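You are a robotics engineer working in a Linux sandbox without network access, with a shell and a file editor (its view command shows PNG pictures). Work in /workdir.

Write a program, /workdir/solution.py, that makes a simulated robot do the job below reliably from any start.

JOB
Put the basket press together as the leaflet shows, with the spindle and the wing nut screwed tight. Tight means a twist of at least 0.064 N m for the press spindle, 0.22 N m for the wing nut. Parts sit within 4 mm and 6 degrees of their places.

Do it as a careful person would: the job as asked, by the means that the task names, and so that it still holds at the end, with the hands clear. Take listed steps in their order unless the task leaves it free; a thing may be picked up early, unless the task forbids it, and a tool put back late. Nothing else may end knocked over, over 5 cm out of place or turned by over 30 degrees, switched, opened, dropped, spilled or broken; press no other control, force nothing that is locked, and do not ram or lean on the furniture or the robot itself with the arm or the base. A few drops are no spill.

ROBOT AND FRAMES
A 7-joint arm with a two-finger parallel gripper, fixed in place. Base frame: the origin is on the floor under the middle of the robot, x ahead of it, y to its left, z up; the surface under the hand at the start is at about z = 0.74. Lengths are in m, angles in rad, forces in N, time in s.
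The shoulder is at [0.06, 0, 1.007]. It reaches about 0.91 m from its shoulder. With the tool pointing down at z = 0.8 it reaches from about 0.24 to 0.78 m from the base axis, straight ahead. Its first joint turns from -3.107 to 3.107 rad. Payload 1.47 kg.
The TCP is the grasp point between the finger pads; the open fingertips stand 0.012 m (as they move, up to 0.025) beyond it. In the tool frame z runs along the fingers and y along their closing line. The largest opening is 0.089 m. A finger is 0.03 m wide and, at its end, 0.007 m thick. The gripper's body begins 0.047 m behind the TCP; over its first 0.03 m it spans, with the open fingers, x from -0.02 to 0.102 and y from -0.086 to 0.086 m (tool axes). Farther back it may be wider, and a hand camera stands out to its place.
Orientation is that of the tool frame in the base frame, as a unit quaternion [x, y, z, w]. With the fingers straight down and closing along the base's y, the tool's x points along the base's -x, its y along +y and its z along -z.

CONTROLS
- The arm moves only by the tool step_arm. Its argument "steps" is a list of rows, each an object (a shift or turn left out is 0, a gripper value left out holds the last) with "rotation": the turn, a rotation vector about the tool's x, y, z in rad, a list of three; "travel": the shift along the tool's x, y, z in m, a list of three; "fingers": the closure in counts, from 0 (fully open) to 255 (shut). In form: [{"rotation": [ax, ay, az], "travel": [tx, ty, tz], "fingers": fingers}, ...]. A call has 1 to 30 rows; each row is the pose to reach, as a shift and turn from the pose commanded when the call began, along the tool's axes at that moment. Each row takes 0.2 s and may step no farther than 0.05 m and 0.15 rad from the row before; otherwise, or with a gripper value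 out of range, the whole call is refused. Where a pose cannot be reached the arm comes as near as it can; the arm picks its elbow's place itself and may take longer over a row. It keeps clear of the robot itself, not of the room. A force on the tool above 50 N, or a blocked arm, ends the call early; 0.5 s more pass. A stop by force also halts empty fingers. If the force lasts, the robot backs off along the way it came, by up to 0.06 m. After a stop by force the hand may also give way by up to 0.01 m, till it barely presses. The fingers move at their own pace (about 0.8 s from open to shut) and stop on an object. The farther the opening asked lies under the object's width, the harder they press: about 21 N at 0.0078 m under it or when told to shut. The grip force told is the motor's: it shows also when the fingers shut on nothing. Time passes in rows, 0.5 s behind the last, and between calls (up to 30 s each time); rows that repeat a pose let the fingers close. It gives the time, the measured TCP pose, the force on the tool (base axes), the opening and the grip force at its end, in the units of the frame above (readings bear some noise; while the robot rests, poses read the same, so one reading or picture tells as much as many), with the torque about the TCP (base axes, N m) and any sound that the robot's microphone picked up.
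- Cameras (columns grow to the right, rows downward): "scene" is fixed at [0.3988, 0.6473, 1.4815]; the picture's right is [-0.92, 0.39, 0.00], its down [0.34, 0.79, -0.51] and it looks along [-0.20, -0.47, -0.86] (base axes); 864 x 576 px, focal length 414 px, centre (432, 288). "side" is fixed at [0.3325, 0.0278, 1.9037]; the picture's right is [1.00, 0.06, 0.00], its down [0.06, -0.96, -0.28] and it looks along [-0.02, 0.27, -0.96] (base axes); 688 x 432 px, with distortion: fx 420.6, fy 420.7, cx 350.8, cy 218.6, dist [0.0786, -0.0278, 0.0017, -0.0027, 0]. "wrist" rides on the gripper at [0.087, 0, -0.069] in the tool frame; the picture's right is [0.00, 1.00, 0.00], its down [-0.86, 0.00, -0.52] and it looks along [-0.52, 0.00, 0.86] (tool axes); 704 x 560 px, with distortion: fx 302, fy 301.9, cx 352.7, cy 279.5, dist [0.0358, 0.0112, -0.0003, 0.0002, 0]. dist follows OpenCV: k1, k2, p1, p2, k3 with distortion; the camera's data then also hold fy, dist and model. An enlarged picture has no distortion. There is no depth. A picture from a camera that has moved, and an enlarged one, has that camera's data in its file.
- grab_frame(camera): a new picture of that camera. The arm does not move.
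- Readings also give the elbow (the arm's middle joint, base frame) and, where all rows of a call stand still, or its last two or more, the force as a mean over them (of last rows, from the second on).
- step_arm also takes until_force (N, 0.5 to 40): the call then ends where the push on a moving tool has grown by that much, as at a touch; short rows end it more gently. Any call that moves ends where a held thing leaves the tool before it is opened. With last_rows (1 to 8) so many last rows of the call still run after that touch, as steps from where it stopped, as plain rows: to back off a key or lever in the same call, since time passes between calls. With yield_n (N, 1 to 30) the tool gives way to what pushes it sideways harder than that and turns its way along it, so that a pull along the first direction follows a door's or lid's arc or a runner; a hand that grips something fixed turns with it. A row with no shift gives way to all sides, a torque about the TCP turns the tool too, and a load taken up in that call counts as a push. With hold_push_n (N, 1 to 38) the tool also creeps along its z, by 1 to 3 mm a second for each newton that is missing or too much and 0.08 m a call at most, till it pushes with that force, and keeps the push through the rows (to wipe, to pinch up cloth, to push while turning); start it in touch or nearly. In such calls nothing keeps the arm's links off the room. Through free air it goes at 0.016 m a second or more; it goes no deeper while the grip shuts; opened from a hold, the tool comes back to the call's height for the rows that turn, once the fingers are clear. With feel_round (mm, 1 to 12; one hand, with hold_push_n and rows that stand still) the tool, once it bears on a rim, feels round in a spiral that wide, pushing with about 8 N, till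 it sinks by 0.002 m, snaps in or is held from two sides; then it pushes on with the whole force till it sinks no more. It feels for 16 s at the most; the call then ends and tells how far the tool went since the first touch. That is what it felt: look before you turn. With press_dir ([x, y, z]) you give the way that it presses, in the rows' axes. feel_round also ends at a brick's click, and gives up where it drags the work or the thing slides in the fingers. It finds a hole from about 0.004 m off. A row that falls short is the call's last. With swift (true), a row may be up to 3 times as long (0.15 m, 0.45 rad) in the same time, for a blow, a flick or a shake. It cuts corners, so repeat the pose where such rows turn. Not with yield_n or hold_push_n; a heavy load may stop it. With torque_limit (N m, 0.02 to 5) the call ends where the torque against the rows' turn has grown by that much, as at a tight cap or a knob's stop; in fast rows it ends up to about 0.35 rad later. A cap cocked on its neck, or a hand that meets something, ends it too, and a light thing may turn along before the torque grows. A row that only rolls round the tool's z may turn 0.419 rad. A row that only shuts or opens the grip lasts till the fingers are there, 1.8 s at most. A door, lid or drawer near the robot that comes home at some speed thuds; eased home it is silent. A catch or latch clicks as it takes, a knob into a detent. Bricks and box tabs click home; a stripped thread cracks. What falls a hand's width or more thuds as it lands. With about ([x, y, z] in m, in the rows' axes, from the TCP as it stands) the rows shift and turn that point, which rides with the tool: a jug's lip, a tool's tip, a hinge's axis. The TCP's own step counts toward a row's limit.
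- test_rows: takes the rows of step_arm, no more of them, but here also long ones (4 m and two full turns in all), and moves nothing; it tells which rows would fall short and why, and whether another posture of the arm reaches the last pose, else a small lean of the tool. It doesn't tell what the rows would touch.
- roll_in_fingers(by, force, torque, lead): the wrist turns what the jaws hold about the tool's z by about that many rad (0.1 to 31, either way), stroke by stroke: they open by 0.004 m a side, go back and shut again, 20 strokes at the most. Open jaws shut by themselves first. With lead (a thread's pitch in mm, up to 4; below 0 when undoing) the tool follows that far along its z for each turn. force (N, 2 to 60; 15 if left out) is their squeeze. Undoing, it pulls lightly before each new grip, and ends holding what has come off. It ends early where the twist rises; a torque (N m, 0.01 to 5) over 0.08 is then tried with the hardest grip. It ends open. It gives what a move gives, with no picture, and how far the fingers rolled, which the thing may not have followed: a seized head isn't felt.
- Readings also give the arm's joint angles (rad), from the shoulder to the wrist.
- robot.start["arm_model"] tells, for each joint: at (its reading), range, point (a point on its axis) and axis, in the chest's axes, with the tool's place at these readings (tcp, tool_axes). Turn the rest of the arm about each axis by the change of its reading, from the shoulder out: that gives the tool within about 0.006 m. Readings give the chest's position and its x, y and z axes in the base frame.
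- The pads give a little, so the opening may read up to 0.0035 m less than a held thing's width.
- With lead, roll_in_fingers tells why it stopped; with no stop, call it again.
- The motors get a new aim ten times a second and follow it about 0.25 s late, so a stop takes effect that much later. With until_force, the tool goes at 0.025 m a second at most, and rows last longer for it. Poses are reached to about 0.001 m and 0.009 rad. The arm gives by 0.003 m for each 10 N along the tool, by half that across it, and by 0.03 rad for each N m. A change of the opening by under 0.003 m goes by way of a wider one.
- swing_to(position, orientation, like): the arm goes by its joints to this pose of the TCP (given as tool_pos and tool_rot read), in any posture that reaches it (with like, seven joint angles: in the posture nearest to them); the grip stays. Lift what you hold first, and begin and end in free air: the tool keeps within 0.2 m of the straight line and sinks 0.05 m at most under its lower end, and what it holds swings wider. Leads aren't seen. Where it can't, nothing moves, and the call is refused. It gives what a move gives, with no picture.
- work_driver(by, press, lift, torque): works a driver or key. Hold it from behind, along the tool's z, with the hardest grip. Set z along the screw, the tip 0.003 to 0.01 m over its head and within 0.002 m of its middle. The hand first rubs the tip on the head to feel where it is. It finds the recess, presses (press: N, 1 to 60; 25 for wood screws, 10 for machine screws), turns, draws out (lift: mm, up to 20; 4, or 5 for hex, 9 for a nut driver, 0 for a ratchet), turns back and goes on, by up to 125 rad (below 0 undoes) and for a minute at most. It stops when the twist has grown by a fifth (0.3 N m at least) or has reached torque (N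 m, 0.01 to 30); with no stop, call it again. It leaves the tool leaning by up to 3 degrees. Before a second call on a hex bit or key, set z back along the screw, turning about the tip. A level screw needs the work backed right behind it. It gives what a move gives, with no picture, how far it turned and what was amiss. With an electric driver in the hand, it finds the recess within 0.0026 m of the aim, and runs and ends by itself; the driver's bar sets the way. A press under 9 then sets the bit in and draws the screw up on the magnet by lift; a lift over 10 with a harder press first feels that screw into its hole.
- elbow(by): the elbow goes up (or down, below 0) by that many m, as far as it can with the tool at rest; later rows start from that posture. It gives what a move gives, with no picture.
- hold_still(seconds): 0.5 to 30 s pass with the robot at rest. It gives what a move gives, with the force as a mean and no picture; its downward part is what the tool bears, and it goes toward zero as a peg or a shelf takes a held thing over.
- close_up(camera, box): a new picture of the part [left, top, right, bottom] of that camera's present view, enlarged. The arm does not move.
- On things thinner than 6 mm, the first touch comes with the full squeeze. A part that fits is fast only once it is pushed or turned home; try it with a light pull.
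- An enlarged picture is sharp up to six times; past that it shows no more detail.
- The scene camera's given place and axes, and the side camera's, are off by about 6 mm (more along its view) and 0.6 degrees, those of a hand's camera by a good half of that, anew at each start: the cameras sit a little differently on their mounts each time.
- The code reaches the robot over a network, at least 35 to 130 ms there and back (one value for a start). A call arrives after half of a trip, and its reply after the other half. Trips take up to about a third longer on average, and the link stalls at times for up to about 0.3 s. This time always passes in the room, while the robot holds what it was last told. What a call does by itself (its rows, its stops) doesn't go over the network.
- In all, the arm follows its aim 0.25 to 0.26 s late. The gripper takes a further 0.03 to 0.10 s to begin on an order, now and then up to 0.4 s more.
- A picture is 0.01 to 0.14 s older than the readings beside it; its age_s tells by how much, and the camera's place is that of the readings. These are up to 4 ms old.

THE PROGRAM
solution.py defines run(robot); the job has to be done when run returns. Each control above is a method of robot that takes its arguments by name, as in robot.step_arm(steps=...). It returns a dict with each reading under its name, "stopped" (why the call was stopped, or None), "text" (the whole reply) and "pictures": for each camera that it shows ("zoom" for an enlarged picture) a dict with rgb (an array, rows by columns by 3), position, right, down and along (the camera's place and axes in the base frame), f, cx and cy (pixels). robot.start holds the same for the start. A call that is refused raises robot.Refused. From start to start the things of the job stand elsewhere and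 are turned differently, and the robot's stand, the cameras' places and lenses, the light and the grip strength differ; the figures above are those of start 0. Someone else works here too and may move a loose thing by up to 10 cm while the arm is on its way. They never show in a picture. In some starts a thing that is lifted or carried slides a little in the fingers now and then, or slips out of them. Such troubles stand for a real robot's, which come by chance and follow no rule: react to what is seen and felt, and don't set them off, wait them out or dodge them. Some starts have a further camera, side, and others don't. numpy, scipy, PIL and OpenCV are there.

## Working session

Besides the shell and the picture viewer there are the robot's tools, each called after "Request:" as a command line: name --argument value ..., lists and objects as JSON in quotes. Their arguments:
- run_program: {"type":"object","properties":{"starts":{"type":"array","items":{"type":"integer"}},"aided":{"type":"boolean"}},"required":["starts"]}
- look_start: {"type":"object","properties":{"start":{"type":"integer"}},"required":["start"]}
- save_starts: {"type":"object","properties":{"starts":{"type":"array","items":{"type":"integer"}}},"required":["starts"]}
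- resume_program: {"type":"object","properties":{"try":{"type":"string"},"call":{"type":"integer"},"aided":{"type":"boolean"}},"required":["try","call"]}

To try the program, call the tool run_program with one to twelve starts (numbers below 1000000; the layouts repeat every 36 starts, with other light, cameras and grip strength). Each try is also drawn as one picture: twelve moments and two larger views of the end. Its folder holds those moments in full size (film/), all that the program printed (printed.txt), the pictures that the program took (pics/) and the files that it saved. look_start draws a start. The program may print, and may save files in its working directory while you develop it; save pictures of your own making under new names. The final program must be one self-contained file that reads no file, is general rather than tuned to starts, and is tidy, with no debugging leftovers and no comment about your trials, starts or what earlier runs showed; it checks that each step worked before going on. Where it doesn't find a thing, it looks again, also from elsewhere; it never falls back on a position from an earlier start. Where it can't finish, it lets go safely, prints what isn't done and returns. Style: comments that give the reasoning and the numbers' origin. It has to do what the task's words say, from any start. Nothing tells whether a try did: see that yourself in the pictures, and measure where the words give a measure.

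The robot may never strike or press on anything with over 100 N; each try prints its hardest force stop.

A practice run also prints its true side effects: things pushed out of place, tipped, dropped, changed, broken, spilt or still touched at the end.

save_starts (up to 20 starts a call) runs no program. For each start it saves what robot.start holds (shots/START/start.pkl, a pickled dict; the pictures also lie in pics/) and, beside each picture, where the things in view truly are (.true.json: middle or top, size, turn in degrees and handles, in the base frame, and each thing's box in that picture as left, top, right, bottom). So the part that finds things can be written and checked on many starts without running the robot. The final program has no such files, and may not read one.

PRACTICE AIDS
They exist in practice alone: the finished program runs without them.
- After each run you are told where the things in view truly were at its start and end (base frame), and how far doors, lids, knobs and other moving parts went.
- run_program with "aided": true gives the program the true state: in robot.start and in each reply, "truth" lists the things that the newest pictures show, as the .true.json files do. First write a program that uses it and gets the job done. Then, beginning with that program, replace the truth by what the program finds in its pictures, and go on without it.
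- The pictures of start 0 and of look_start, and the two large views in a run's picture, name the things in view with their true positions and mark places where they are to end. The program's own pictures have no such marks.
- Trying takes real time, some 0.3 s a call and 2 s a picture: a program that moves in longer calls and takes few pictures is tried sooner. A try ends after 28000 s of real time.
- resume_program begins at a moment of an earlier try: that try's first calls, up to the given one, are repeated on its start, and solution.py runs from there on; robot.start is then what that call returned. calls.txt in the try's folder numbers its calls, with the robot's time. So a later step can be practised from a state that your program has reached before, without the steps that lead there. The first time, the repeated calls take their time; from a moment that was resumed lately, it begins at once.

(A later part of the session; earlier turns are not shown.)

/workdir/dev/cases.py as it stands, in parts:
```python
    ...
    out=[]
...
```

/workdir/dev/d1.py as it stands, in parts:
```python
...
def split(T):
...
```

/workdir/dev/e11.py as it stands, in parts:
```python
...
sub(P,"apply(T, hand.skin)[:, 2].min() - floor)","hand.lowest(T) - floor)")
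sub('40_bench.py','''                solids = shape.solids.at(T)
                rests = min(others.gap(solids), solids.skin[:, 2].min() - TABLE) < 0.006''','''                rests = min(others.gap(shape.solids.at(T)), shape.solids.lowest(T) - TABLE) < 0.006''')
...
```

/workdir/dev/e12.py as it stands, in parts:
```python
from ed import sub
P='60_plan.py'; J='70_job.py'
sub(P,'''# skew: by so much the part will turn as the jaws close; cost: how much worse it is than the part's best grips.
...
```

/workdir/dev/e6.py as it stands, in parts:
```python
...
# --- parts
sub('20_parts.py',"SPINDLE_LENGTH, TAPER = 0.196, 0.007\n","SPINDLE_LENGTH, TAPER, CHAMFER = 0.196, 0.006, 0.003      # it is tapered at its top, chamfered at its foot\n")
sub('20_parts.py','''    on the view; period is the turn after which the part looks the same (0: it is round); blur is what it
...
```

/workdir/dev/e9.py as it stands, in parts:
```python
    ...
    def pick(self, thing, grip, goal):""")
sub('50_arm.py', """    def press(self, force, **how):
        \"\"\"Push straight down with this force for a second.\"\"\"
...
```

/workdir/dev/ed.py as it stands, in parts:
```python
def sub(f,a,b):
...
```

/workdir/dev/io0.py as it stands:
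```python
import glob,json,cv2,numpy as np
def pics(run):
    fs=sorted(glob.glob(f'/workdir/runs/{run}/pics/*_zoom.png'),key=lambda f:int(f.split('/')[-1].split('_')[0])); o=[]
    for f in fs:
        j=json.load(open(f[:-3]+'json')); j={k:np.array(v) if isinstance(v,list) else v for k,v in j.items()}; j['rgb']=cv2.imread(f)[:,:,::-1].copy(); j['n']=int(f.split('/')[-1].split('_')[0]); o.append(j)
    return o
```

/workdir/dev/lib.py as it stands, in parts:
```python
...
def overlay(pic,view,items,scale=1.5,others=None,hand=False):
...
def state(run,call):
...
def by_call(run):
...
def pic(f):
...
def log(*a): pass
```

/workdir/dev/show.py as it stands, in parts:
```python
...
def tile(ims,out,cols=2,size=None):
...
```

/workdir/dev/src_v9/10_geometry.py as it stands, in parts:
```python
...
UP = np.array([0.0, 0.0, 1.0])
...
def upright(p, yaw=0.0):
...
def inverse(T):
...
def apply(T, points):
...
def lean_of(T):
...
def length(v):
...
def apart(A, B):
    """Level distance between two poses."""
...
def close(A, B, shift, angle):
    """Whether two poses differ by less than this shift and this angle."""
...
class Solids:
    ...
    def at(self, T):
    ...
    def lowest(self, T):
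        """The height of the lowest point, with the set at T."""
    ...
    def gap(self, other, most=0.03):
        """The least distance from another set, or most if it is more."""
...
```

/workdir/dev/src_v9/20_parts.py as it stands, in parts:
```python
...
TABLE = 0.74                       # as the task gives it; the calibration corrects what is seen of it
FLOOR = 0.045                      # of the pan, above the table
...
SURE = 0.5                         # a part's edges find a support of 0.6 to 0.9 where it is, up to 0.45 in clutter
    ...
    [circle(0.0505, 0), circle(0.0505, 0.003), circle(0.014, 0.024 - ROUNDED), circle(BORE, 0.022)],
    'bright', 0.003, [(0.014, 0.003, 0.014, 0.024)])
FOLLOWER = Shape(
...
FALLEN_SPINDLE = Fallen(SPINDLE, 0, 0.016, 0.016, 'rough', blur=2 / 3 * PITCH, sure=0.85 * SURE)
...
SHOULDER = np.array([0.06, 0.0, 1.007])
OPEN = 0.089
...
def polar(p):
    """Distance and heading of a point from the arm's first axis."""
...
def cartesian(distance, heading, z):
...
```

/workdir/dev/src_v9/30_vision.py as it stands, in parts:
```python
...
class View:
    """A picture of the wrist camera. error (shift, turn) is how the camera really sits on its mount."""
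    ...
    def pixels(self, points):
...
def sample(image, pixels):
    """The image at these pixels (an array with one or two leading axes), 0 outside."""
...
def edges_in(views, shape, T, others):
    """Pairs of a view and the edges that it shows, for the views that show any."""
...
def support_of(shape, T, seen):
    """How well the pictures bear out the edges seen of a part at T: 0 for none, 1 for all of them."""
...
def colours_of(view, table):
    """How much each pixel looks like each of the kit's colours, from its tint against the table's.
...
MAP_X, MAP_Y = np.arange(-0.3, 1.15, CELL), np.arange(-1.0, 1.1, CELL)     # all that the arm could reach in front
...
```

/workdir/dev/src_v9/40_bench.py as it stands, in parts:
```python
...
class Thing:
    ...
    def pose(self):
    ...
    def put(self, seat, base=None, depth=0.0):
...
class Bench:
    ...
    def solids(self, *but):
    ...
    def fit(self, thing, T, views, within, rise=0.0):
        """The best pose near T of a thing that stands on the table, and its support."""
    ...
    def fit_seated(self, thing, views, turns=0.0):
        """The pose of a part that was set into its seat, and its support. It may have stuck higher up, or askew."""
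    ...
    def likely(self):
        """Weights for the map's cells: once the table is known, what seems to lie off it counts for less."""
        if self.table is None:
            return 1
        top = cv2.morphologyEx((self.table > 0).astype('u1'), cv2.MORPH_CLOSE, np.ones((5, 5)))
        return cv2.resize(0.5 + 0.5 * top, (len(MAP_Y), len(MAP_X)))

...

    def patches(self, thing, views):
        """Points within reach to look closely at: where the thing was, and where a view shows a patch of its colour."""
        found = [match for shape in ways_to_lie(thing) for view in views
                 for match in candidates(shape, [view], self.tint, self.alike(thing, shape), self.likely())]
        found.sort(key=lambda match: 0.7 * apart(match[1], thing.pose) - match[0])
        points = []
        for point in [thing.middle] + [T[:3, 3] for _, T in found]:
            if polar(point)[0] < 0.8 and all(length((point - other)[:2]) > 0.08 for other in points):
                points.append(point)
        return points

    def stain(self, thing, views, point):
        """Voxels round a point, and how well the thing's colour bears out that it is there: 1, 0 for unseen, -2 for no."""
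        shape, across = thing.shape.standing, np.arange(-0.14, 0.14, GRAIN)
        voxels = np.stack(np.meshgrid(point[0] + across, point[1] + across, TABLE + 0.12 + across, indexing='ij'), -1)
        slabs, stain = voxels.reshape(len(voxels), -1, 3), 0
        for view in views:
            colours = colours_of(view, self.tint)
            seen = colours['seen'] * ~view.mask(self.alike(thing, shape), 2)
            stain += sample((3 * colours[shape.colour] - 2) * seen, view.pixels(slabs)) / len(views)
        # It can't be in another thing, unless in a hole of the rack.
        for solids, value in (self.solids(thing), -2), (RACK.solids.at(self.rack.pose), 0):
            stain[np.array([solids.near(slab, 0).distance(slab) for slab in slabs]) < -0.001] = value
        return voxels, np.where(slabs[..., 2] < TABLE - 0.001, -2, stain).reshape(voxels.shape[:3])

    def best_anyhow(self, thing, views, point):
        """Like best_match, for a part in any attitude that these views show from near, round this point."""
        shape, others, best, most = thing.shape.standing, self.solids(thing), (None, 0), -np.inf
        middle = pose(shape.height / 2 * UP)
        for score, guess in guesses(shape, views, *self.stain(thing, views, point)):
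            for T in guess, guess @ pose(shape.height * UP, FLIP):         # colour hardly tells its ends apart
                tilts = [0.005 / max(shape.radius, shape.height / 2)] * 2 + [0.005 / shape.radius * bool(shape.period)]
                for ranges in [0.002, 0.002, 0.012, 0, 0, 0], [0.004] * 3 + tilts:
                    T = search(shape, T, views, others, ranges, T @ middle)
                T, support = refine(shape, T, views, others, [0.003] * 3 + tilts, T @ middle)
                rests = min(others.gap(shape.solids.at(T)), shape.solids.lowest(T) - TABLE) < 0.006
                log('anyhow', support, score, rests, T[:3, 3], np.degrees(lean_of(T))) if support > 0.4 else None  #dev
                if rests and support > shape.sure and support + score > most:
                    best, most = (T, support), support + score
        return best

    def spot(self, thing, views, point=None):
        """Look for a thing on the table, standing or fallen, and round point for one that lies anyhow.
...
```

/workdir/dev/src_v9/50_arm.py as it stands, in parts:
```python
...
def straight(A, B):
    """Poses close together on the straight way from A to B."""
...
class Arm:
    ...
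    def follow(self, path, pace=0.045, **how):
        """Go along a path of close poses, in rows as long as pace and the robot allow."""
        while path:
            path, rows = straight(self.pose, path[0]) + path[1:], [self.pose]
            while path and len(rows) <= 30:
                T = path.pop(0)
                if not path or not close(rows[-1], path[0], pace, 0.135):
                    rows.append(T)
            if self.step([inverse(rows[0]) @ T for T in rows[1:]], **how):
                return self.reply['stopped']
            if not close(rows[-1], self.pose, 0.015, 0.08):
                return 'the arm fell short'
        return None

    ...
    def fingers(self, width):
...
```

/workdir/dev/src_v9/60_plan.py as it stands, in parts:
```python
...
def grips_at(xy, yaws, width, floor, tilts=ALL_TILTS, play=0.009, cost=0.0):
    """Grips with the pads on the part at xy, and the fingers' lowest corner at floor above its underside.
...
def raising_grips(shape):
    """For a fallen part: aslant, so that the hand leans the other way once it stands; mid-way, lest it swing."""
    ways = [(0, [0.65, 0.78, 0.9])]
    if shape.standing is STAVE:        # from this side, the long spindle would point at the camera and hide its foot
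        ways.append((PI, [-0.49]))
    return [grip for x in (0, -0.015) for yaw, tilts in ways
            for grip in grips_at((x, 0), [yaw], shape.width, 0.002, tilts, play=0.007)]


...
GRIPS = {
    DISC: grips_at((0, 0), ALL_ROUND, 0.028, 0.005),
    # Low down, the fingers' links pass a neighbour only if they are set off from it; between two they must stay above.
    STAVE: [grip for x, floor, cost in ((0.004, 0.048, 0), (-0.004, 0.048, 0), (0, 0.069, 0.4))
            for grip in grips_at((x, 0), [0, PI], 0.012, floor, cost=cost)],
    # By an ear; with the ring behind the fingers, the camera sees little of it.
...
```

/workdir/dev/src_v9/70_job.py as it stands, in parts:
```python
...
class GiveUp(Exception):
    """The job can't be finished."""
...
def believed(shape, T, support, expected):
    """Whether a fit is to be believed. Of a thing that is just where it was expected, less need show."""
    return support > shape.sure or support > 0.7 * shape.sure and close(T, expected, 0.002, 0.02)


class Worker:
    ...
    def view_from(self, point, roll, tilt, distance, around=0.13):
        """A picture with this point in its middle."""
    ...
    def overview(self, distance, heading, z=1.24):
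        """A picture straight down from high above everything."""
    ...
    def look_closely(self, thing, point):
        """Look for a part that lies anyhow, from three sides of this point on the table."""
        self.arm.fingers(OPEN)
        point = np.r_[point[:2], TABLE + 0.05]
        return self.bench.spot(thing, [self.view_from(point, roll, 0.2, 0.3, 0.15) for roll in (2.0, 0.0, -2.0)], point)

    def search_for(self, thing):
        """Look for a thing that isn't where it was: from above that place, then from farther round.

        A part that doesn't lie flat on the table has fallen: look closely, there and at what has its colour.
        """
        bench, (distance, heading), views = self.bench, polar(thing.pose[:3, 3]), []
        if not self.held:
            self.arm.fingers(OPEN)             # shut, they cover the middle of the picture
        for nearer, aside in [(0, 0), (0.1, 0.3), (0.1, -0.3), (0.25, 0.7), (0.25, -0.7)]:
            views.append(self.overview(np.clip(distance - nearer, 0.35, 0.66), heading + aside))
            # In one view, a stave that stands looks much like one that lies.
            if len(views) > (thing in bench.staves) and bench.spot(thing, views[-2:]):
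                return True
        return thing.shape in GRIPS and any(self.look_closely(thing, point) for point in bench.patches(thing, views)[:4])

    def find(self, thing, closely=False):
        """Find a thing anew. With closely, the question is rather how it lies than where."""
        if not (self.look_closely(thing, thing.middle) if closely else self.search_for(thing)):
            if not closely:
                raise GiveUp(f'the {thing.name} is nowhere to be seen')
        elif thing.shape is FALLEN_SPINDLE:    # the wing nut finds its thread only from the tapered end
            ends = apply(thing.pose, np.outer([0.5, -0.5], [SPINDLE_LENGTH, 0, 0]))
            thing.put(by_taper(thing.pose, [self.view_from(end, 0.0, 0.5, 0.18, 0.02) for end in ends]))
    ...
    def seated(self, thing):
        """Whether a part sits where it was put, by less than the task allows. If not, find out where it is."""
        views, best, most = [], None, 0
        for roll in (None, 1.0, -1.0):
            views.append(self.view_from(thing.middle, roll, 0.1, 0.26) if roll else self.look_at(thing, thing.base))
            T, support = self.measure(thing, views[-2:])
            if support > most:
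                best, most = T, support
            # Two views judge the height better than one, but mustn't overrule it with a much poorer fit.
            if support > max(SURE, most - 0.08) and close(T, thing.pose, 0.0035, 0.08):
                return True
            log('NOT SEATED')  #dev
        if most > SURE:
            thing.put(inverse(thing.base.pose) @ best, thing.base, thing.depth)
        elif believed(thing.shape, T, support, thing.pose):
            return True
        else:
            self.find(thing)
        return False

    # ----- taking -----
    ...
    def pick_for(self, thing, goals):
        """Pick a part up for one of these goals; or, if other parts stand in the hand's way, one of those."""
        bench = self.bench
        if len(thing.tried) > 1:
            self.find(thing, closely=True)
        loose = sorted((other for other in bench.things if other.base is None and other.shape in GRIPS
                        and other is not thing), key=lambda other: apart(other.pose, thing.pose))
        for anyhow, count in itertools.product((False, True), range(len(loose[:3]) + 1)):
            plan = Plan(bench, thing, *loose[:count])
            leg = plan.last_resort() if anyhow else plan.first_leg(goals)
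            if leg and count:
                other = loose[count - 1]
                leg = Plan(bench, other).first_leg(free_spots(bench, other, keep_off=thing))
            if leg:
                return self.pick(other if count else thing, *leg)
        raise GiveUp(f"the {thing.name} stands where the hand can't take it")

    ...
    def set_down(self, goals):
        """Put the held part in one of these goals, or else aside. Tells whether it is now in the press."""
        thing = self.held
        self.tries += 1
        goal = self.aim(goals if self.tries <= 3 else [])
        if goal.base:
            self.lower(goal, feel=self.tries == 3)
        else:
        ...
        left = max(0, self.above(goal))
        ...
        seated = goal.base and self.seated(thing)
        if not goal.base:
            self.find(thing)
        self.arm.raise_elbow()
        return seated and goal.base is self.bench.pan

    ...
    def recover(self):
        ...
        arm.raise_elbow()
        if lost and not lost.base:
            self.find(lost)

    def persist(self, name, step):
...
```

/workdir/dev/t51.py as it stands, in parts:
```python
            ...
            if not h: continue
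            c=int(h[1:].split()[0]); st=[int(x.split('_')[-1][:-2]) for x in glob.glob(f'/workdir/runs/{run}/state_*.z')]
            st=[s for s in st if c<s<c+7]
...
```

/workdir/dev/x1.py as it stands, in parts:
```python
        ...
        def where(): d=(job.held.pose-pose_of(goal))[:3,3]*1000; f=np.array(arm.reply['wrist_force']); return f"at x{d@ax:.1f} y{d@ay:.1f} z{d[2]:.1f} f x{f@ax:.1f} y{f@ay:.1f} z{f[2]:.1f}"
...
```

```bash
cd /workdir/dev; cat t44.py; cat t45.py; cat t47.py; cat ed.py
```

```text
from cases import *
GRAIN = 0.004

def stain(views, table, colour, alike, others, point):
    axes = [middle + np.arange(-reach, reach, GRAIN) for middle, reach in zip((*point[:2], TABLE + 0.11), (0.13, 0.13, 0.122))]
    grid = np.stack(np.meshgrid(*axes, indexing='ij'), -1)
    volume = 0
    for view in views:
        colours = colours_of(view, table)
        seen = colours['seen'] * ~view.mask(alike, 2)
        values = sample((colours[colour] - 0.5) * seen, view.pixels(grid.reshape(len(grid), -1, 3))).reshape(grid.shape[:3])
        volume = volume + np.where(values < 0, 2 * values, values) * 2 / len(views)
    gaps = np.array([np.minimum(others.near(slab, 0).distance(slab), slab[:, 2] - TABLE) for slab in grid.reshape(len(grid), -1, 3)])
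    return grid, np.where(gaps.reshape(volume.shape) < -0.001, -2, volume)

def agree(view, edges, octave):
    xx, xy, yy = np.moveaxis(sample(view.slope(octave), view.pixels(edges[..., :3])), -1, 0)
    x, y = np.moveaxis(view.normals(edges), -1, 0)
    return (2 * (x * x * xx + 2 * x * y * xy + y * y * yy) - xx - yy) / (xx + yy + (2 * FAINT) ** 2)

def guesses(shape, views, grid, volume, seed=0, W=1.0):
    random = np.random.default_rng(seed)
    body = random.uniform(shape.solids.skin.min(0), shape.solids.skin.max(0), (5000, 3))
    body = body[shape.solids.distance(body) < 0][:48]
    middle = shape.height / 2 * UP
    body = body - middle
    edges = random.permutation(shape.edges_from(np.array([0.3, 0.2, 0.1])))[:100]
    edges = moved(edges, pose(-middle))
    def score(R, p, blur):
        M = R.as_matrix().transpose(0, 2, 1)
        cells = (body @ M + p[:, None] - grid[0, 0, 0]) / GRAIN
        total = map_coordinates(volume, cells.T, order=1, cval=-2).mean(0)
        if blur:
            posed = np.dstack([edges[:, :3] @ M + p[:, None], edges[:, 3:6] @ M])
            total = total + W * np.mean([agree(view, posed, view.octave(p[0], blur)).mean(1) for view in views], 0)
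        return total
    weights = np.maximum(volume.ravel(), 0) ** 3
    N = 60000
    R = Rotation.from_quat(random.normal(size=(N, 4)))
    p = random.choice(grid.reshape(-1, 3), N, p=weights / weights.sum()) - R.apply(random.choice(body, N))
    for count, step, blur in ((N, 0, 0), (3000, 0.006, 0), (1000, 0.004, 0.003), (400, 0.002, 0.0015), (150, 0.001, 0.001)):
        R, p = R[:count], p[:count]
        best = score(R, p, blur)
        for _ in range(20 if step else 0):
            size = step * random.uniform(0, 1.5, (count, 1))
            lever = np.maximum([length(np.cross(axis, body)).max() for axis in np.eye(3)], 0.005)
            R2, p2 = R * Rotation.from_rotvec(size * random.normal(size=(count, 3)) / lever), p + size * random.normal(size=(count, 3)) * 0.7
            new = score(R2, p2, blur)
            better = (new > best)[:, None]
            R, p, best = Rotation.from_quat(np.where(better, R2.as_quat(), R.as_quat())), np.where(better, p2, p), np.maximum(new, best)
        order = np.argsort(-best); R, p, best = R[order], p[order], best[order]
    found = []
    for M, q, s in zip(R.as_matrix(), p, best):
        T = pose(q, M)
        if all(length(q - U[:3, 3]) > 0.005 or abs(np.diag(M.T @ U[:3, :3]))[0 if shape.period else 2:].min() < 0.96 for U, _ in found):
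            found.append((T, s))
    return [(T @ pose(-middle), s) for T, s in found[:8]]

CASES=[('039_start192',123,[144,146]),('039_start192',222,[238,240]),('039_start192',647,[663,665]),('039_start193',165,[181,183]),('039_start194',132,[153,155]),
('039_start194',456,[460,462,464]),('039_start195',67,[83,85]),('039_start196',108,[130,132]),('039_start196',425,[441,443]),('039_start196',1141,[1145,1147,1149]),
('039_start198',156,[177,179]),('039_start199',200,[216,218]),('039_start200',473,[494,496]),('039_start201',85,[101,103]),('039_start201',316,[332,334]),('039_start201',372,[376,378,380]),
('039_start202',68,[89,91]),('039_start203',137,[153,155]),('039_start203',625,[629,631,633]),('036_start188',187,[191,193,195]),('039_start199',733,[])]
if __name__=='__main__':
  ims=[]
  sel=[int(a) for a in sys.argv[1:]] or range(20)
  for k in sel:
    run,c,calls=CASES[k]
    job,_=state(run,c); b=job.bench; thing=job.held; thing.put(upright((*thing.pose[:2,3],TABLE))) if 0 else thing.put(upright((5,5,TABLE))); m=by_call(run)
    shut=lambda k: 0.089 if any(l.split()[0]==str(j) for j in range(c+6,k) for l in []) else None
    width=0.089 if calls[0]>c+12 else max(0,job.grip.width-0.012)
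    ps=[pic(m[j]) for j in calls]; vs=[View(p,width,job.arm.error) for p in ps]
    # point: where the views' middles meet
    A=sum(np.eye(3)-np.outer(d,d) for d in [ (lambda r:r/length(r))(v.camera[:3,:3]@np.r_[(v.size/2-v.centre)/v.f,1]) for v in vs[-2:]])
    B=sum((np.eye(3)-np.outer(d,d))@v.eye for v in vs[-2:] for d in [(lambda r:r/length(r))(v.camera[:3,:3]@np.r_[(v.size/2-v.centre)/v.f,1])])
    point=np.linalg.solve(A,B); shape=thing.shape.standing; others=b.solids(thing)
    t0=time.time(); grid,vol=stain(vs,b.tint,shape.colour,b.alike(thing,shape),others,point); t1=time.time()
    G=guesses(shape,vs,grid,vol); t2=time.time(); res=[]
    for T,s in G:
        T,sup=refine(shape,T,vs,others,[0.003]*3+[0.1,0.1,0.1*bool(shape.period)],T@pose(shape.height/2*UP))
        so=shape.solids.at(T); gap=min(others.gap(so),so.skin[:,2].min()-TABLE); res.append((sup+s,sup,s,gap,T))
    print(k,run,thing.name,f't {t1-t0:.0f} {t2-t1:.0f} {time.time()-t2:.0f}',' | '.join(f'{r[1]:.2f} {r[2]:.2f} {1000*r[3]:.0f} {np.degrees(lean_of(r[4])):.0f}' for r in sorted(res,key=lambda r:-r[0])[:5]),flush=True)
    T=max(res,key=lambda r:r[0])[4]
    im=overlay(ps[-1],vs[-1],[(shape,T)],1.5,others); u=(vs[-1].pixels(apply(T,shape.height/2*UP))*1.5).astype(int); u=np.clip(u,230,[1056-230,840-230])
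    im=im[u[1]-230:u[1]+230,u[0]-230:u[0]+230].copy(); cv2.putText(im,str(k),(5,30),0,1,(0,255,255),2); ims.append(im)
  tile(ims,'a.jpg',5,0.82)
from cases import *
from t44 import CASES
def mid(vs):
    ds=[(lambda r:r/length(r))(v.camera[:3,:3]@np.r_[(v.size/2-v.centre)/v.f,1]) for v in vs]
    return np.linalg.solve(sum(np.eye(3)-np.outer(d,d) for d in ds),sum((np.eye(3)-np.outer(d,d))@v.eye for v,d in zip(vs,ds)))
import lib
if os.environ.get("V"): lib.log=lambda *a: print(*[np.round(x,3) if not isinstance(x,(str,bool,np.bool_)) else x for x in a])
ims=[]; out={}
for k in [int(a) for a in sys.argv[1:]] or range(20):
    run,c,calls=CASES[k]
    job,_=state(run,c); b=job.bench; thing=job.held; thing.put(upright((5,5,TABLE))); m=by_call(run)
    width=0.089 if calls[0]>c+12 else max(0,job.grip.width-0.012)
    ps=[pic(m[j]) for j in calls]; vs=[lib.View(p,width,job.arm.error) for p in ps]
    t0=time.time(); T,sup=b.best_anyhow(thing,vs,mid(vs[-2:])); shape=thing.shape.standing
    print(k,run,thing.name,f't {time.time()-t0:.0f} {sup:.2f}',None if T is None else (T[:3,3].round(3),np.degrees(lean_of(T)).round()),flush=True)
    if T is None: continue
    out[k]=T
    im=overlay(ps[-1],vs[-1],[(shape,T)],1.5,b.solids(thing)); u=(vs[-1].pixels(apply(T,shape.height/2*UP))*1.5).astype(int); u=np.clip(u,230,[1056-230,840-230])
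    im=im[u[1]-230:u[1]+230,u[0]-230:u[0]+230].copy(); cv2.putText(im,str(k),(5,30),0,1,(0,255,255),2); ims.append(im)
tile(ims,'a.jpg',5,0.6)
if len(sys.argv)<2: pickle.dump(out,open('anyhow.pkl','wb'))
from cases import *
from t44 import CASES
from lib import *
P=pickle.load(open('anyhow.pkl','rb'))
P[7]=pose((0.531,-0.277,0.802),turn(2,1.12)@Rotation.from_rotvec(np.radians([-6.5,13.1,0])).as_matrix())@FALLEN[0].rest
P[14]=upright((0.41,0.258,0.787),0.65); P[16]=upright((0.623,0.342,0.788),1.8)
ims=[]
for k in [int(a) for a in sys.argv[1:]] or sorted(P):
    run,c,calls=CASES[k]
    job,_=state(run,c); b=job.bench; thing=job.held; thing.shape=thing.shape.standing; thing.put(P[k]); job.held=None
    t0=time.time(); plan=Plan(b,thing); leg=plan.last_resort()
    if not leg: print(k,thing.name,'NONE',f'{time.time()-t0:.0f}s',flush=True); continue
    g,goal=leg; T=thing.pose@g.skew@g.seat; G=pose_of(goal)@g.seat
    print(k,thing.name,f'{time.time()-t0:.0f}s lean {np.degrees(lean_of(thing.pose)):.0f} w {g.width} cost {g.cost:.2f} crowd {plan.crowding(T,g.opening):.2f} pick lean {180-np.degrees(lean_of(T)):.0f} goal',goal.base and goal.base.name,f'lean {180-np.degrees(lean_of(G)):.0f} part {np.degrees(lean_of(pose_of(goal))):.0f}',apply(g.seat,(fingertip(g.width)-.003)*UP).round(3),flush=True)
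def sub(f,a,b):
    s=open('/workdir/dev/src/'+f).read(); assert s.count(a)==1,(f,a,s.count(a)); open('/workdir/dev/src/'+f,'w').write(s.replace(a,b))
```

```bash
cd /workdir/dev; cat > t52.py <<'EOF'
from lib import *
ims=[]
for run,st,calls in (('040_start209',50,[53,55,57]),('040_start213',48,[51,53,55])):
    job,_=state(run,st); b=job.bench; m=by_call(run)
    for c in calls:
        p=pic(m[c]); v=View(p,0.089,job.arm.error); col=colours_of(v,b.tint)
        ims.append(np.dstack([(255*col['bright']).astype('u1'),(255*col['rough']).astype('u1'),p['rgb'][...,0]//2]))
tile(ims,'a.jpg',3,0.7)
EOF
python3 t52.py
```

```text
(no output)
```

View /workdir/dev/a.jpg

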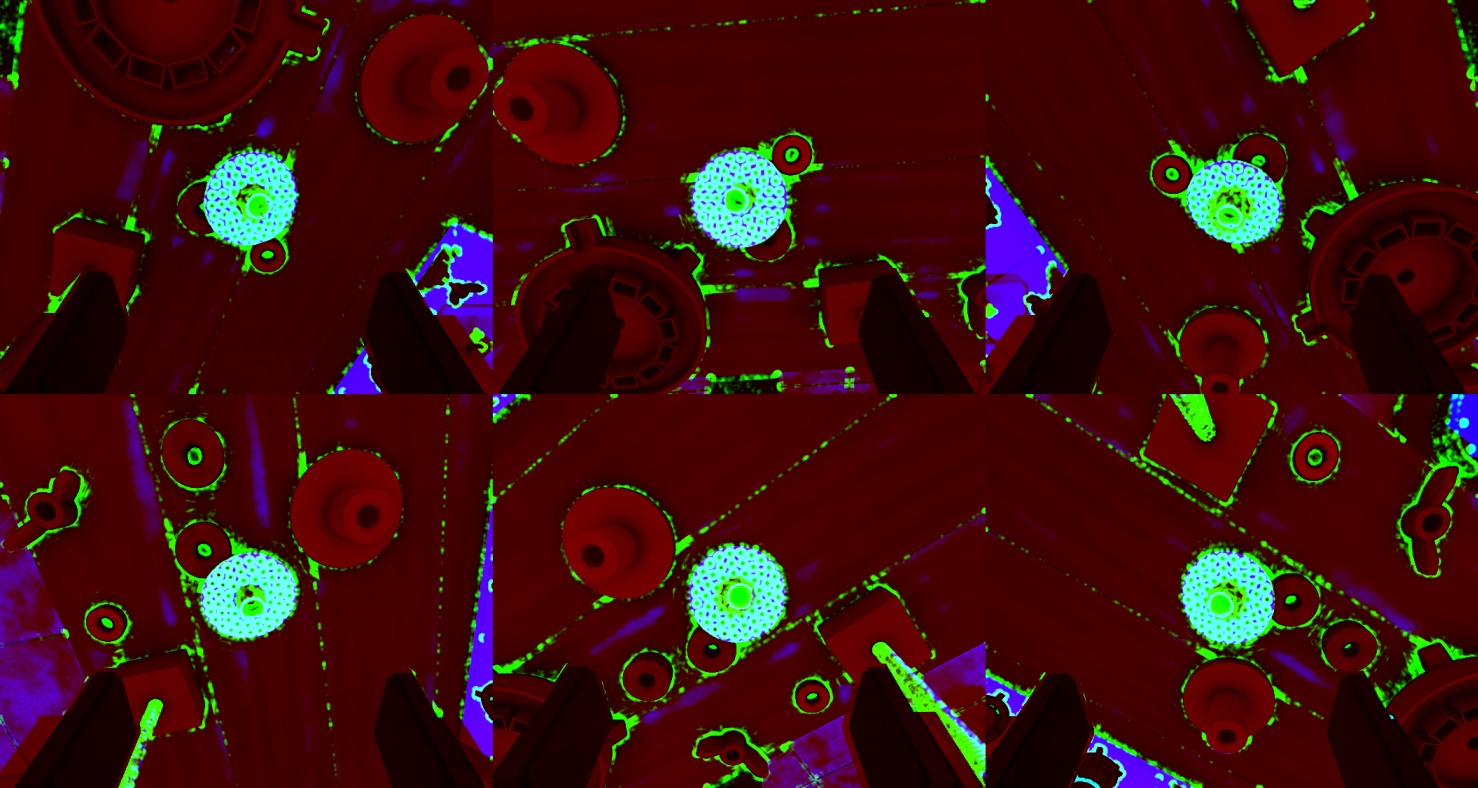

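```bash
cd /workdir/dev; python3 stats.py 026 036 040 039
```

```text
end track pan             20 sup [0.66 0.66 0.66 0.66] 0.68 xy [0.6 0.7] z 0.0 0.0 rot 0.0
in hand block             56 sup [0.61 0.62 0.64 0.64] 0.7 xy [1.  2.8] z -1.5 4.1 rot 2.3
in hand drain disc        44 sup [0.75 0.76 0.77 0.77] 0.84 xy [1.8 3.6] z -1.9 4.0 rot 0.5
in hand follower          61 sup [0.39 0.72 0.72 0.72] 0.75 xy [2.6 2.9] z -1.4 2.1 rot 7.4
in hand hoop              43 sup [0.19 0.51 0.8  0.8 ] 0.88 xy [1.9 4.3] z -3.6 2.7 rot 5.2
in hand spindle           34 sup [0.43 0.48 0.56 0.56] 0.66 xy [1.  5.8] z -2.4 21.2 rot 14.0
in hand stave            714 sup [0.2  0.22 0.23 0.26] 0.83 xy [5.1 7.4] z -7.9 17.7 rot 16.5
in hand washer            26 sup [0.68 0.69 0.73 0.73] 0.78 xy [2.4 2.5] z -1.1 2.3 rot 0.9
in hand wing nut          44 sup [0.48 0.6  0.67 0.72] 0.82 xy [2.9 5. ] z -1.0 27.7 rot 17.7
measure block             69 sup [0.1  0.12 0.14 0.15] 0.75 xy [1.3 1.5] z -1.3 46.1 rot 9.7
measure drain disc        45 sup [0.63 0.86 0.87 0.87] 0.89 xy [2.7 2.7] z -1.1 0.9 rot 0.4
measure follower          71 sup [0.18 0.2  0.26 0.26] 0.49 xy [1.9 2.1] z -0.4 61.3 rot 9.3
measure hoop              51 sup [0.14 0.19 0.19 0.21] 0.92 xy [2.8 2.9] z -3.1 1.8 rot 10.0
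measure spindle           95 sup [0.06 0.31 0.49 0.67] 0.77 xy [0.3 0.5] z -0.9 11.9 rot 7.8
measure stave            585 sup [0.   0.02 0.02 0.02] 0.71 xy [2.1 2.5] z -1.6 21.2 rot 8.6
measure washer            29 sup [0.27 0.3  0.3  0.88] 0.92 xy [1.1 1.3] z -2.8 12.4 rot 0.6
measure wing nut         331 sup [-0.05 -0.03  0.05  0.07] 0.87 xy [0.8 0.9] z -1.4 16.0 rot 34.3
track block               73 sup [0.03 0.12 0.81 0.88] 0.91 xy [6.5 7.9] z 0.0 0.0 rot 0.0
track drain disc          81 sup [0.04 0.05 0.08 0.15] 0.85 xy [7.2 8.4] z 0.0 0.0 rot 0.0
track follower            68 sup [0.09 0.32 0.32 0.32] 0.82 xy [4.5 5.5] z 0.0 0.0 rot 0.0
track hoop                51 sup [-0.04  0.55  0.57  0.63] 0.72 xy [6.6 6.6] z 0.0 0.0 rot 0.0
track pan               2179 sup [0.37 0.37 0.38 0.4 ] 0.68 xy [4.4 4.6] z 0.0 0.0 rot 0.0
track rack               743 sup [0.03 0.03 0.04 0.04] 0.71 xy [ 9.3 10.2] z 0.0 0.0 rot 0.0
track spindle              4 sup [0.61 0.76 0.77 0.82] 0.76 xy [4.1 4.8] z 0.0 0.0 rot 0.0
track stand               38 sup [0.66 0.67 0.68 0.68] 0.75 xy [1.1 1.5] z 0.0 0.0 rot 0.0
track stave               82 sup [0.   0.25 0.26 0.31] 0.75 xy [6.  7.9] z 0.0 0.0 rot 0.0
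track washer              30 sup [0.01 0.92 0.93 0.94] 0.96 xy [1.7 3.7] z 0.0 0.0 rot 0.0
track wing nut            29 sup [0.84 0.85 0.85 0.85] 0.86 xy [1.4 1.8] z 0.0 0.0 rot 0.0
```

```bash
cd /workdir/dev; cat > t53.py <<'EOF'
from lib import *
import os
for d in sorted(glob.glob('/workdir/runs/040_*')+glob.glob('/workdir/runs/039_*')):
    run=d.split('/')[-1]; st=min(int(x.split('_')[-1][:-2]) for x in glob.glob(d+'/state_*.z'))
    job,_=state(run,st); b=job.bench; m=by_call(run); calls=[c for c in m if c<=st]
    vs=[View(pic(m[c]),0.089,job.arm.error) for c in calls]
    T=b.disc.pose; over=[b.fit(b.disc,T,[v],0.004)[1] for v in vs[:-2]]; allv=b.fit(b.disc,T,vs[:-2],0.004)[1]
    b.disc.put(upright(FLOOR*UP),b.pan,0.022)
    print(run,'over',np.round(over,2),round(allv,2),'empty',[round(b.fit_seated(b.disc,v)[1],2) for v in (vs[-1:],vs[-2:-1],vs[-2:])],flush=True)
EOF
python3 t53.py
```

```text
039_start192 over [0.83 0.   0.83 0.87 0.   0.  ] 0.84 empty [np.float64(0.51), np.float64(0.59), np.float64(0.54)]
039_start193 over [0.86 0.   0.85 0.84 0.   0.31] 0.86 empty [np.float64(0.57), np.float64(0.62), np.float64(0.51)]
039_start194 over [0.   0.   0.82 0.86 0.   0.  ] 0.84 empty [np.float64(0.59), np.float64(0.65), np.float64(0.49)]
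039_start195 over [0.8  0.   0.84 0.88 0.   0.  ] 0.85 empty [np.float64(0.63), np.float64(0.55), np.float64(0.55)]
039_start196 over [0.77 0.   0.85 0.84 0.   0.93] 0.82 empty [np.float64(0.54), np.float64(0.55), np.float64(0.53)]
039_start197 over [0.   0.   0.86 0.88 0.   0.  ] 0.87 empty [np.float64(0.59), np.float64(0.55), np.float64(0.5)]
039_start198 over [0.81 0.   0.84 0.83 0.   0.57] 0.83 empty [np.float64(0.53), np.float64(0.62), np.float64(0.52)]
039_start199 over [0.9  0.85 0.87 0.94 0.   0.93] 0.9 empty [np.float64(0.5), np.float64(0.54), np.float64(0.51)]
039_start200 over [0.94 0.   0.84 0.84 0.   0.69] 0.87 empty [np.float64(0.54), np.float64(0.48), np.float64(0.5)]
039_start201 over [0.83 0.   0.84 0.86 0.   0.87] 0.85 empty [np.float64(0.61), np.float64(0.55), np.float64(0.56)]
039_start202 over [0.79 0.   0.82 0.82 0.   0.87] 0.81 empty [np.float64(0.55), np.float64(0.53), np.float64(0.52)]
039_start203 over [0.82 0.   0.84 0.9  0.   0.  ] 0.85 empty [np.float64(0.58), np.float64(0.55), np.float64(0.51)]
040_start204 over [0.85 0.   0.85 0.85 0.   0.93] 0.85 empty [np.float64(0.49), np.float64(0.5), np.float64(0.49)]
040_start205 over [0.85 0.   0.84 0.93 0.   0.  ] 0.87 empty [np.float64(0.56), np.float64(0.63), np.float64(0.48)]
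040_start206 over [0.   0.   0.84 0.84 0.   0.76] 0.83 empty [np.float64(0.63), np.float64(0.53), np.float64(0.53)]
040_start207 over [0.83 0.9  0.86 0.95 0.   0.  ] 0.88 empty [np.float64(0.51), np.float64(0.53), np.float64(0.52)]
040_start208 over [0.82 0.   0.85 0.85 0.   0.42] 0.84 empty [np.float64(0.61), np.float64(0.58), np.float64(0.5)]
040_start209 over [0.87 0.73 0.84 0.89 0.   0.  ] 0.87 empty [np.float64(0.61), np.float64(0.58), np.float64(0.51)]
040_start210 over [0.86 0.   0.86 0.83 0.   0.  ] 0.85 empty [np.float64(0.62), np.float64(0.52), np.float64(0.56)]
040_start211 over [0.   0.   0.87 0.84 0.   0.  ] 0.85 empty [np.float64(0.48), np.float64(0.48), np.float64(0.5)]
040_start212 over [0.   0.   0.84 0.82 0.   0.  ] 0.83 empty [np.float64(0.5), np.float64(0.55), np.float64(0.55)]
040_start213 over [0.85 0.   0.85 0.85 0.   0.  ] 0.86 empty [np.float64(0.46), np.float64(0.56), np.float64(0.54)]
040_start214 over [0.82 0.   0.83 0.81 0.   0.  ] 0.82 empty [np.float64(0.54), np.float64(0.66), np.float64(0.52)]
040_start215 over [0.86 0.   0.85 0.85 0.   0.2 ] 0.85 empty [np.float64(0.58), np.float64(0.64), np.float64(0.46)]
```

```bash
cd /workdir/dev; cat > e13.py <<'EOF'
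from ed import sub
sub('20_parts.py',"""    'bright', 0.003, [(0.014, 0.003, 0.014, 0.024)])""","""    'bright', 0.003, [(0.014, 0.003, 0.014, 0.024)], sure=0.72)        # the empty pan's rings pass for its edges up to 0.66""")
sub('70_job.py',"support > shape.sure or support > 0.7 * shape.sure and close(T, expected, 0.002, 0.02)","support > shape.sure or support > shape.sure - 0.15 and close(T, expected, 0.002, 0.02)")
sub('40_bench.py',"""            stain += sample((3 * colours[shape.colour] - 2) * seen, view.pixels(slabs)) / len(views)
""","""            own = np.maximum(colours[shape.colour], colours['rough'] * (shape.colour == 'bright'))     # steel in shade
            stain += sample((3 * own - 2) * seen, view.pixels(slabs)) / len(views)
""")
sub('40_bench.py','''        """Weights for the map's cells: once the table is known, what seems to lie off it counts for less."""
        if self.table is None:
            return 1
''','''        """Weights for the map's cells within reach: once the table is known, what seems to lie off it counts for less."""
        within = np.hypot(MAP_X[:, None] - SHOULDER[0], MAP_Y) < 0.98
        if self.table is None:
            return within
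''')
sub('40_bench.py',"return cv2.resize(0.5 + 0.5 * top, (len(MAP_Y), len(MAP_X)))","return within * cv2.resize(0.5 + 0.5 * top, (len(MAP_Y), len(MAP_X)))")
sub('50_arm.py',"""            path, rows = straight(self.pose, path[0]) + path[1:], [self.pose]
""","""            path, rows = [T for A, B in zip([self.pose, *path], path) for T in straight(A, B)], [self.pose]
""")
sub('60_plan.py',"""    return [grip for x in (0, -0.015) for yaw, tilts in ways
            for grip in grips_at((x, 0), [yaw], shape.width, 0.002, tilts, play=0.007)]
""","""    # The more aslant, the lower the camera is once the part stands, and the worse it judges where the foot is.
    return [grip for x in (0, -0.015) for yaw, tilts in ways for tilt in tilts
            for grip in grips_at((x, 0), [yaw], shape.width, 0.002, [tilt], play=0.007, cost=0.3 * (tilt > 0.8))]
""")
sub('70_job.py','''        self.arm.fingers(OPEN)
        point = np.r_[point[:2], TABLE + 0.05]
        return self.bench.spot(thing, [self.view_from(point, roll, 0.2, 0.3, 0.15) for roll in (2.0, 0.0, -2.0)], point)

    def search_for(self, thing):
        """Look for a thing that isn't where it was: from above that place, then from farther round.

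        A part that doesn't lie flat on the table has fallen: look closely, there and at what has its colour.
        """
        bench, (distance, heading), views = self.bench, polar(thing.pose[:3, 3]), []
        if not self.held:
            self.arm.fingers(OPEN)             # shut, they cover the middle of the picture
        for nearer, aside in [(0, 0), (0.1, 0.3), (0.1, -0.3), (0.25, 0.7), (0.25, -0.7)]:
            views.append(self.overview(np.clip(distance - nearer, 0.35, 0.66), heading + aside))
            # In one view, a stave that stands looks much like one that lies.
            if len(views) > (thing in bench.staves) and bench.spot(thing, views[-2:]):
                return True
        return thing.shape in GRIPS and any(self.look_closely(thing, point) for point in bench.patches(thing, views)[:4])

    def find(self, thing, closely=False):
        """Find a thing anew. With closely, the question is rather how it lies than where."""
        if not (self.look_closely(thing, thing.middle) if closely else self.search_for(thing)):
            if not closely:
                raise GiveUp(f'the {thing.name} is nowhere to be seen')
        elif thing.shape is FALLEN_SPINDLE:    # the wing nut finds its thread only from the tapered end
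''','''        distance, heading = polar(point)
        beyond = max(0, distance - 0.75)       # where the hand can't go
        middle = cartesian(distance - beyond, heading, TABLE + 0.05)
        views = [self.view_from(middle, roll, 0.2, 0.3, 0.16 + beyond) for roll in (2.0, 0.0, -2.0)]
        return self.bench.spot(thing, views, point)

    def search_for(self, thing, fallen):
        """Look for a thing that isn't where it was: from above that place, from farther round, then at what has its colour.

        One that may have fallen is believed only when it has been seen closely.
        """
        bench, last, views = self.bench, thing.middle, []
        distance, heading = polar(last)
        if not self.held:
            self.arm.fingers(OPEN)             # shut, they cover the middle of the picture
        if fallen and self.look_closely(thing, last):
            return True
        for nearer, aside in [(0, 0), (0.1, 0.3), (0.1, -0.3), (0.25, 0.7), (0.25, -0.7)]:
            views.append(self.overview(np.clip(distance - nearer, 0.35, 0.66), heading + aside))
            # In one view, a stave that stands looks much like one that lies.
            if len(views) > (thing in bench.staves) and bench.spot(thing, views[-2:]):
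                if not fallen or self.look_closely(thing, thing.middle):
                    return True
        points = bench.patches(thing, views, last)[int(fallen):5] if thing.shape in GRIPS else []
        return any(self.look_closely(thing, point) for point in points)

    def find(self, thing, fallen=False):
        if not self.search_for(thing, fallen):
            raise GiveUp(f'the {thing.name} is nowhere to be seen')
        if thing.shape is FALLEN_SPINDLE:      # the wing nut finds its thread only from the tapered end
''')
sub('40_bench.py','''    def patches(self, thing, views):
        """Points within reach to look closely at: where the thing was, and where a view shows a patch of its colour."""''','''    def patches(self, thing, views, last):
        """Points to look closely at: where the thing last was, and where a view shows a patch of its colour."""''')
sub('40_bench.py','''        found.sort(key=lambda match: 0.7 * apart(match[1], thing.pose) - match[0])
        points = []
        for point in [thing.middle] + [T[:3, 3] for _, T in found]:
            if polar(point)[0] < 0.8 and all(length((point - other)[:2]) > 0.08 for other in points):
                points.append(point)
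''','''        points = [last]
        for _, T in sorted(found, key=lambda match: 0.7 * apart(match[1], pose(last)) - match[0]):
            if polar(T[:3, 3])[0] < 0.85 and all(apart(T, pose(other)) > 0.08 for other in points):
                points.append(T[:3, 3])
''')
sub('70_job.py','''            if support > max(SURE, most - 0.08) and close(T, thing.pose, 0.0035, 0.08):
                return True
            log('NOT SEATED')  #dev
        if most > SURE:
            thing.put(inverse(thing.base.pose) @ best, thing.base, thing.depth)
        elif believed(thing.shape, T, support, thing.pose):
            return True
        else:
            self.find(thing)
        return False
''','''            if support > max(shape.sure, most - 0.08) and close(T, thing.pose, 0.0035, 0.08):
                return True
            log('NOT SEATED')  #dev
        if support_of(shape, best, edges_in(views, shape, best, self.bench.solids(thing))) > shape.sure:
            thing.put(inverse(thing.base.pose) @ best, thing.base, thing.depth)
        elif believed(shape, T, support, thing.pose):
            return True
        else:
            self.find(thing, fallen=True)
        return False
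''')
sub('70_job.py',"views, best, most = [], None, 0\n","shape, views, best, most = thing.shape, [], thing.pose, 0\n")
sub('70_job.py','''        if len(thing.tried) > 1:
            self.find(thing, closely=True)
''','''        if len(thing.tried) > 1 and thing.base not in (bench.rack, bench.stand):
            self.find(thing, fallen=True)
''')
sub('70_job.py','''        if not goal.base:
            self.find(thing)
''','''        if not goal.base:
            self.find(thing, fallen=lean_of(goal.seat) > 0.1)
''')
sub('70_job.py','''        if lost and not lost.base:
            self.find(lost)
''','''        if lost and not lost.base:
            self.find(lost, fallen=True)
''')
EOF
python3 e13.py; cat > t54.py <<'EOF'
from lib import *
import lib,os
if os.environ.get("V"): lib.log=lambda *a: print(*[np.round(x,3) if not isinstance(x,(str,bool,np.bool_)) else x for x in a])
def mid(vs):
    ds=[(lambda r:r/length(r))(v.camera[:3,:3]@np.r_[(v.size/2-v.centre)/v.f,1]) for v in vs]
    return np.linalg.solve(sum(np.eye(3)-np.outer(d,d) for d in ds),sum((np.eye(3)-np.outer(d,d))@v.eye for v,d in zip(vs,ds)))
C=[('040_start209',30,[53,55,57],0.089),('040_start213',28,[51,53,55],.089),('040_start206',141,[163,165,167],.089),('040_start204',585,[607,609,611],.089),
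('040_start212',333,[350,352,354],.089),('040_start210',268,[272,274,276],0.002),('040_start211',293,[297,299,301],0.002),('040_start210',496,[500,502,504],0.004),
('040_start207',46,[50,52,54],0.0),('040_start214',223,[240,242,244],.089)]
if __name__=='__main__':
  ims=[]; out={}
  for k in [int(a) for a in sys.argv[1:]] or range(len(C)):
    run,c,calls,width=C[k]
    job,_=state(run,c); b=job.bench; thing=job.held; thing.put(upright((5,5,TABLE))); m=by_call(run)
    ps=[pic(m[j]) for j in calls]; vs=[lib.View(p,width,job.arm.error) for p in ps]
    t0=time.time(); ok=b.spot(thing,vs,mid(vs[-2:])); T=thing.pose; shape=thing.shape
    print(k,run,thing.name,f't {time.time()-t0:.0f}',ok,T[:3,3].round(3),np.degrees(lean_of(T)).round(),round(support_of(shape,T,edges_in(vs,shape,T,b.solids(thing))),2),flush=True)
    if not ok: continue
    out[k]=T@shape.rest
    im=overlay(ps[-1],vs[-1],[(shape,T)],1.5,b.solids(thing)); u=(vs[-1].pixels(apply(T,shape.height/2*UP))*1.5).astype(int); u=np.clip(u,230,[1056-230,840-230])
    im=im[u[1]-230:u[1]+230,u[0]-230:u[0]+230].copy(); cv2.putText(im,str(k),(5,30),0,1,(0,255,255),2); ims.append(im)
  tile(ims,'a.jpg',5,0.75)
  if len(sys.argv)<2: pickle.dump(out,open('anyhow2.pkl','wb'))
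EOF
python3 t54.py
```

```text
0 040_start209 drain disc t 10 True [ 0.556 -0.032  0.757] 163.0 0.97
1 040_start213 drain disc t 9 True [0.733 0.126 0.754] 166.0 0.98
2 040_start206 stave t 19 True [0.499 0.157 0.815] 91.0 0.73
3 040_start204 wing nut t 13 True [0.622 0.299 0.921] 174.0 0.75
4 040_start212 follower t 9 True [0.659 0.318 0.781] 52.0 0.74
5 040_start210 hoop t 24 True [0.569 0.256 0.831] 42.0 0.79
6 040_start211 hoop t 23 True [0.608 0.369 0.841] 139.0 0.7
7 040_start210 spindle t 8 False [5.   5.   0.74] 0.0 0.0
8 040_start207 stave t 14 True [0.602 0.211 0.8  ] 79.0 0.78
9 040_start214 stave t 19 True [0.547 0.305 0.824] 109.0 0.67
```

View /workdir/dev/a.jpg

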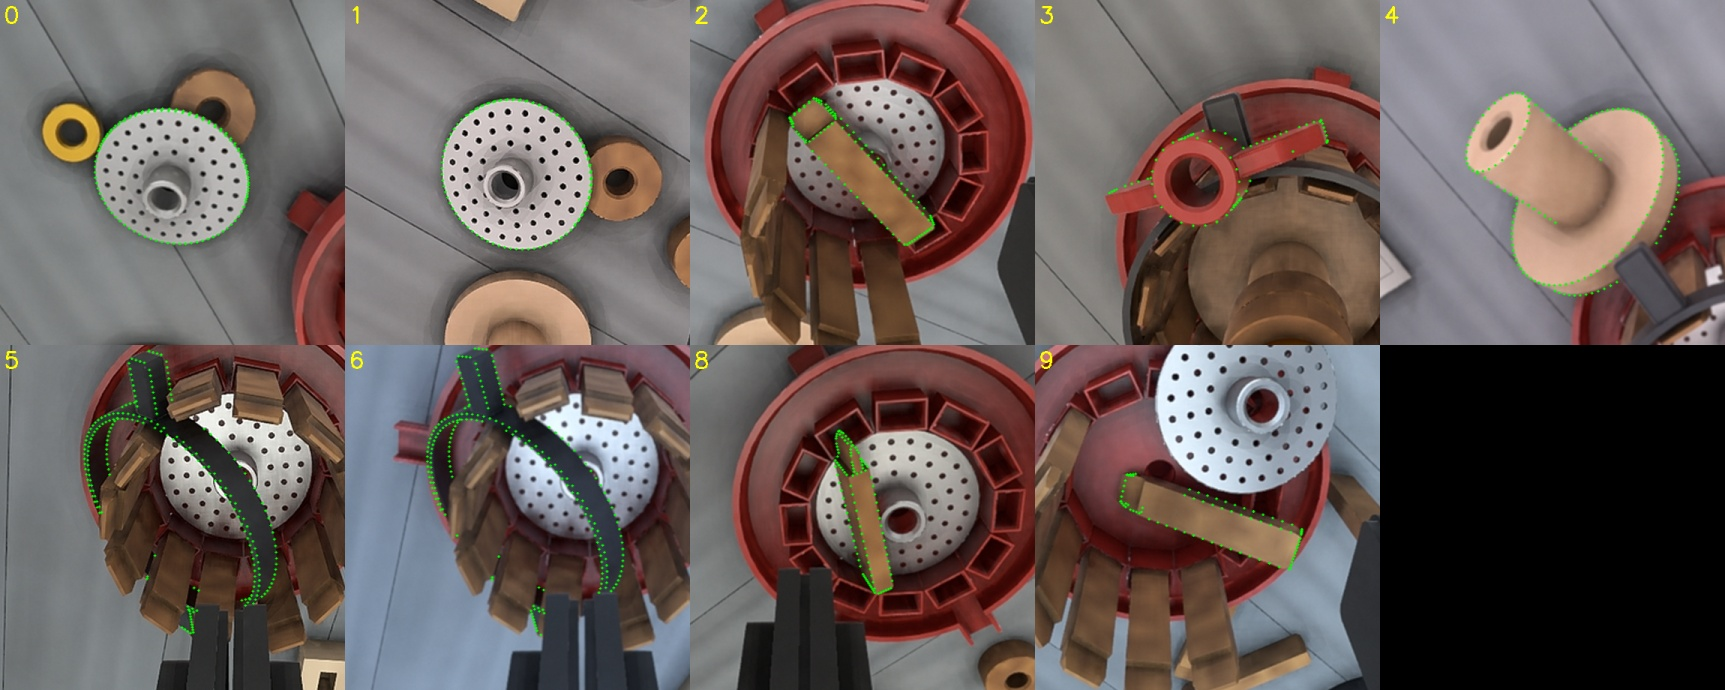

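```bash
cd /workdir/dev; cat > e14.py <<'EOF'
from ed import sub
sub('40_bench.py',"""                rests = min(others.gap(shape.solids.at(T)), shape.solids.lowest(T) - TABLE) < 0.006
""","""                height = shape.solids.lowest(T) - TABLE
                rests = height > -0.003 and min(others.gap(shape.solids.at(T)), height) < 0.006
                merit = score + support + 0.07 * T[2, 2]                   # it was carried upright
""")
sub('40_bench.py',"""                if rests and support > shape.sure and support + score > most:
                    best, most = (T, support), support + score
""","""                if rests and support > shape.sure and merit > most:
                    best, most = (T, support), merit
""")
sub('40_bench.py',"if support > 0.4 else None  #dev","if support > 0.3 else None  #dev")
EOF
python3 e14.py; V=1 python3 t54.py 0 1 7 | cut -c1-120
```

```text
anyhow 0.909 1.823 True [ 0.556 -0.032  0.754] 16.781
anyhow 0.974 1.823 False [ 0.556 -0.032  0.757] 163.028
anyhow 0.91 1.756 True [ 0.556 -0.032  0.754] 16.782
anyhow 0.974 1.756 False [ 0.557 -0.032  0.758] 162.714
anyhow 0.975 1.551 False [ 0.556 -0.032  0.757] 163.082
anyhow 0.91 1.551 True [ 0.556 -0.032  0.754] 16.926
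anyhow 0.909 1.541 True [ 0.556 -0.032  0.754] 16.98
anyhow 0.659 1.541 True [ 0.558 -0.03   0.768] 154.033
anyhow 0.909 1.467 True [ 0.556 -0.032  0.754] 16.922
anyhow 0.683 1.467 True [ 0.557 -0.032  0.767] 163.678
0 040_start209 drain disc t 10 True [ 0.556 -0.032  0.754] 17.0 0.91
anyhow 0.922 1.875 True [0.732 0.127 0.751] 13.807
anyhow 0.978 1.875 False [0.733 0.126 0.754] 165.816
anyhow 0.923 1.772 True [0.732 0.127 0.751] 13.851
anyhow 0.885 1.772 False [0.733 0.126 0.76 ] 171.716
anyhow 0.923 1.616 True [0.732 0.127 0.751] 13.893
anyhow 0.81 1.616 True [0.734 0.126 0.763] 176.995
1 040_start213 drain disc t 9 True [0.732 0.127 0.751] 14.0 0.92
cand 0.016 0.274 0.363 [0.332 0.532] 2.188
anyhow 0.375 0.236 False [0.422 0.12  0.96 ] 85.917
anyhow 0.391 0.236 False [0.434 0.311 0.973] 94.771
anyhow 0.359 0.234 False [0.415 0.117 0.953] 80.315
anyhow 0.434 0.234 False [0.449 0.307 0.987] 99.095
anyhow 0.421 0.23 False [0.415 0.117 0.953] 79.236
anyhow 0.453 0.23 False [0.449 0.301 0.988] 99.44
anyhow 0.428 0.229 False [0.422 0.123 0.96 ] 81.343
anyhow 0.405 0.229 False [0.449 0.318 0.988] 97.881
anyhow 0.497 0.221 False [0.42  0.111 0.961] 85.066
anyhow 0.438 0.221 False [0.434 0.304 0.972] 94.147
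anyhow 0.454 0.22 False [0.422 0.121 0.963] 89.089
anyhow 0.348 0.22 False [0.436 0.321 0.974] 95.722
anyhow 0.461 0.219 False [0.419 0.116 0.957] 79.479
anyhow 0.451 0.219 False [0.453 0.308 0.992] 100.2
7 040_start210 spindle t 7 False [5.   5.   0.74] 0.0 0.0
```

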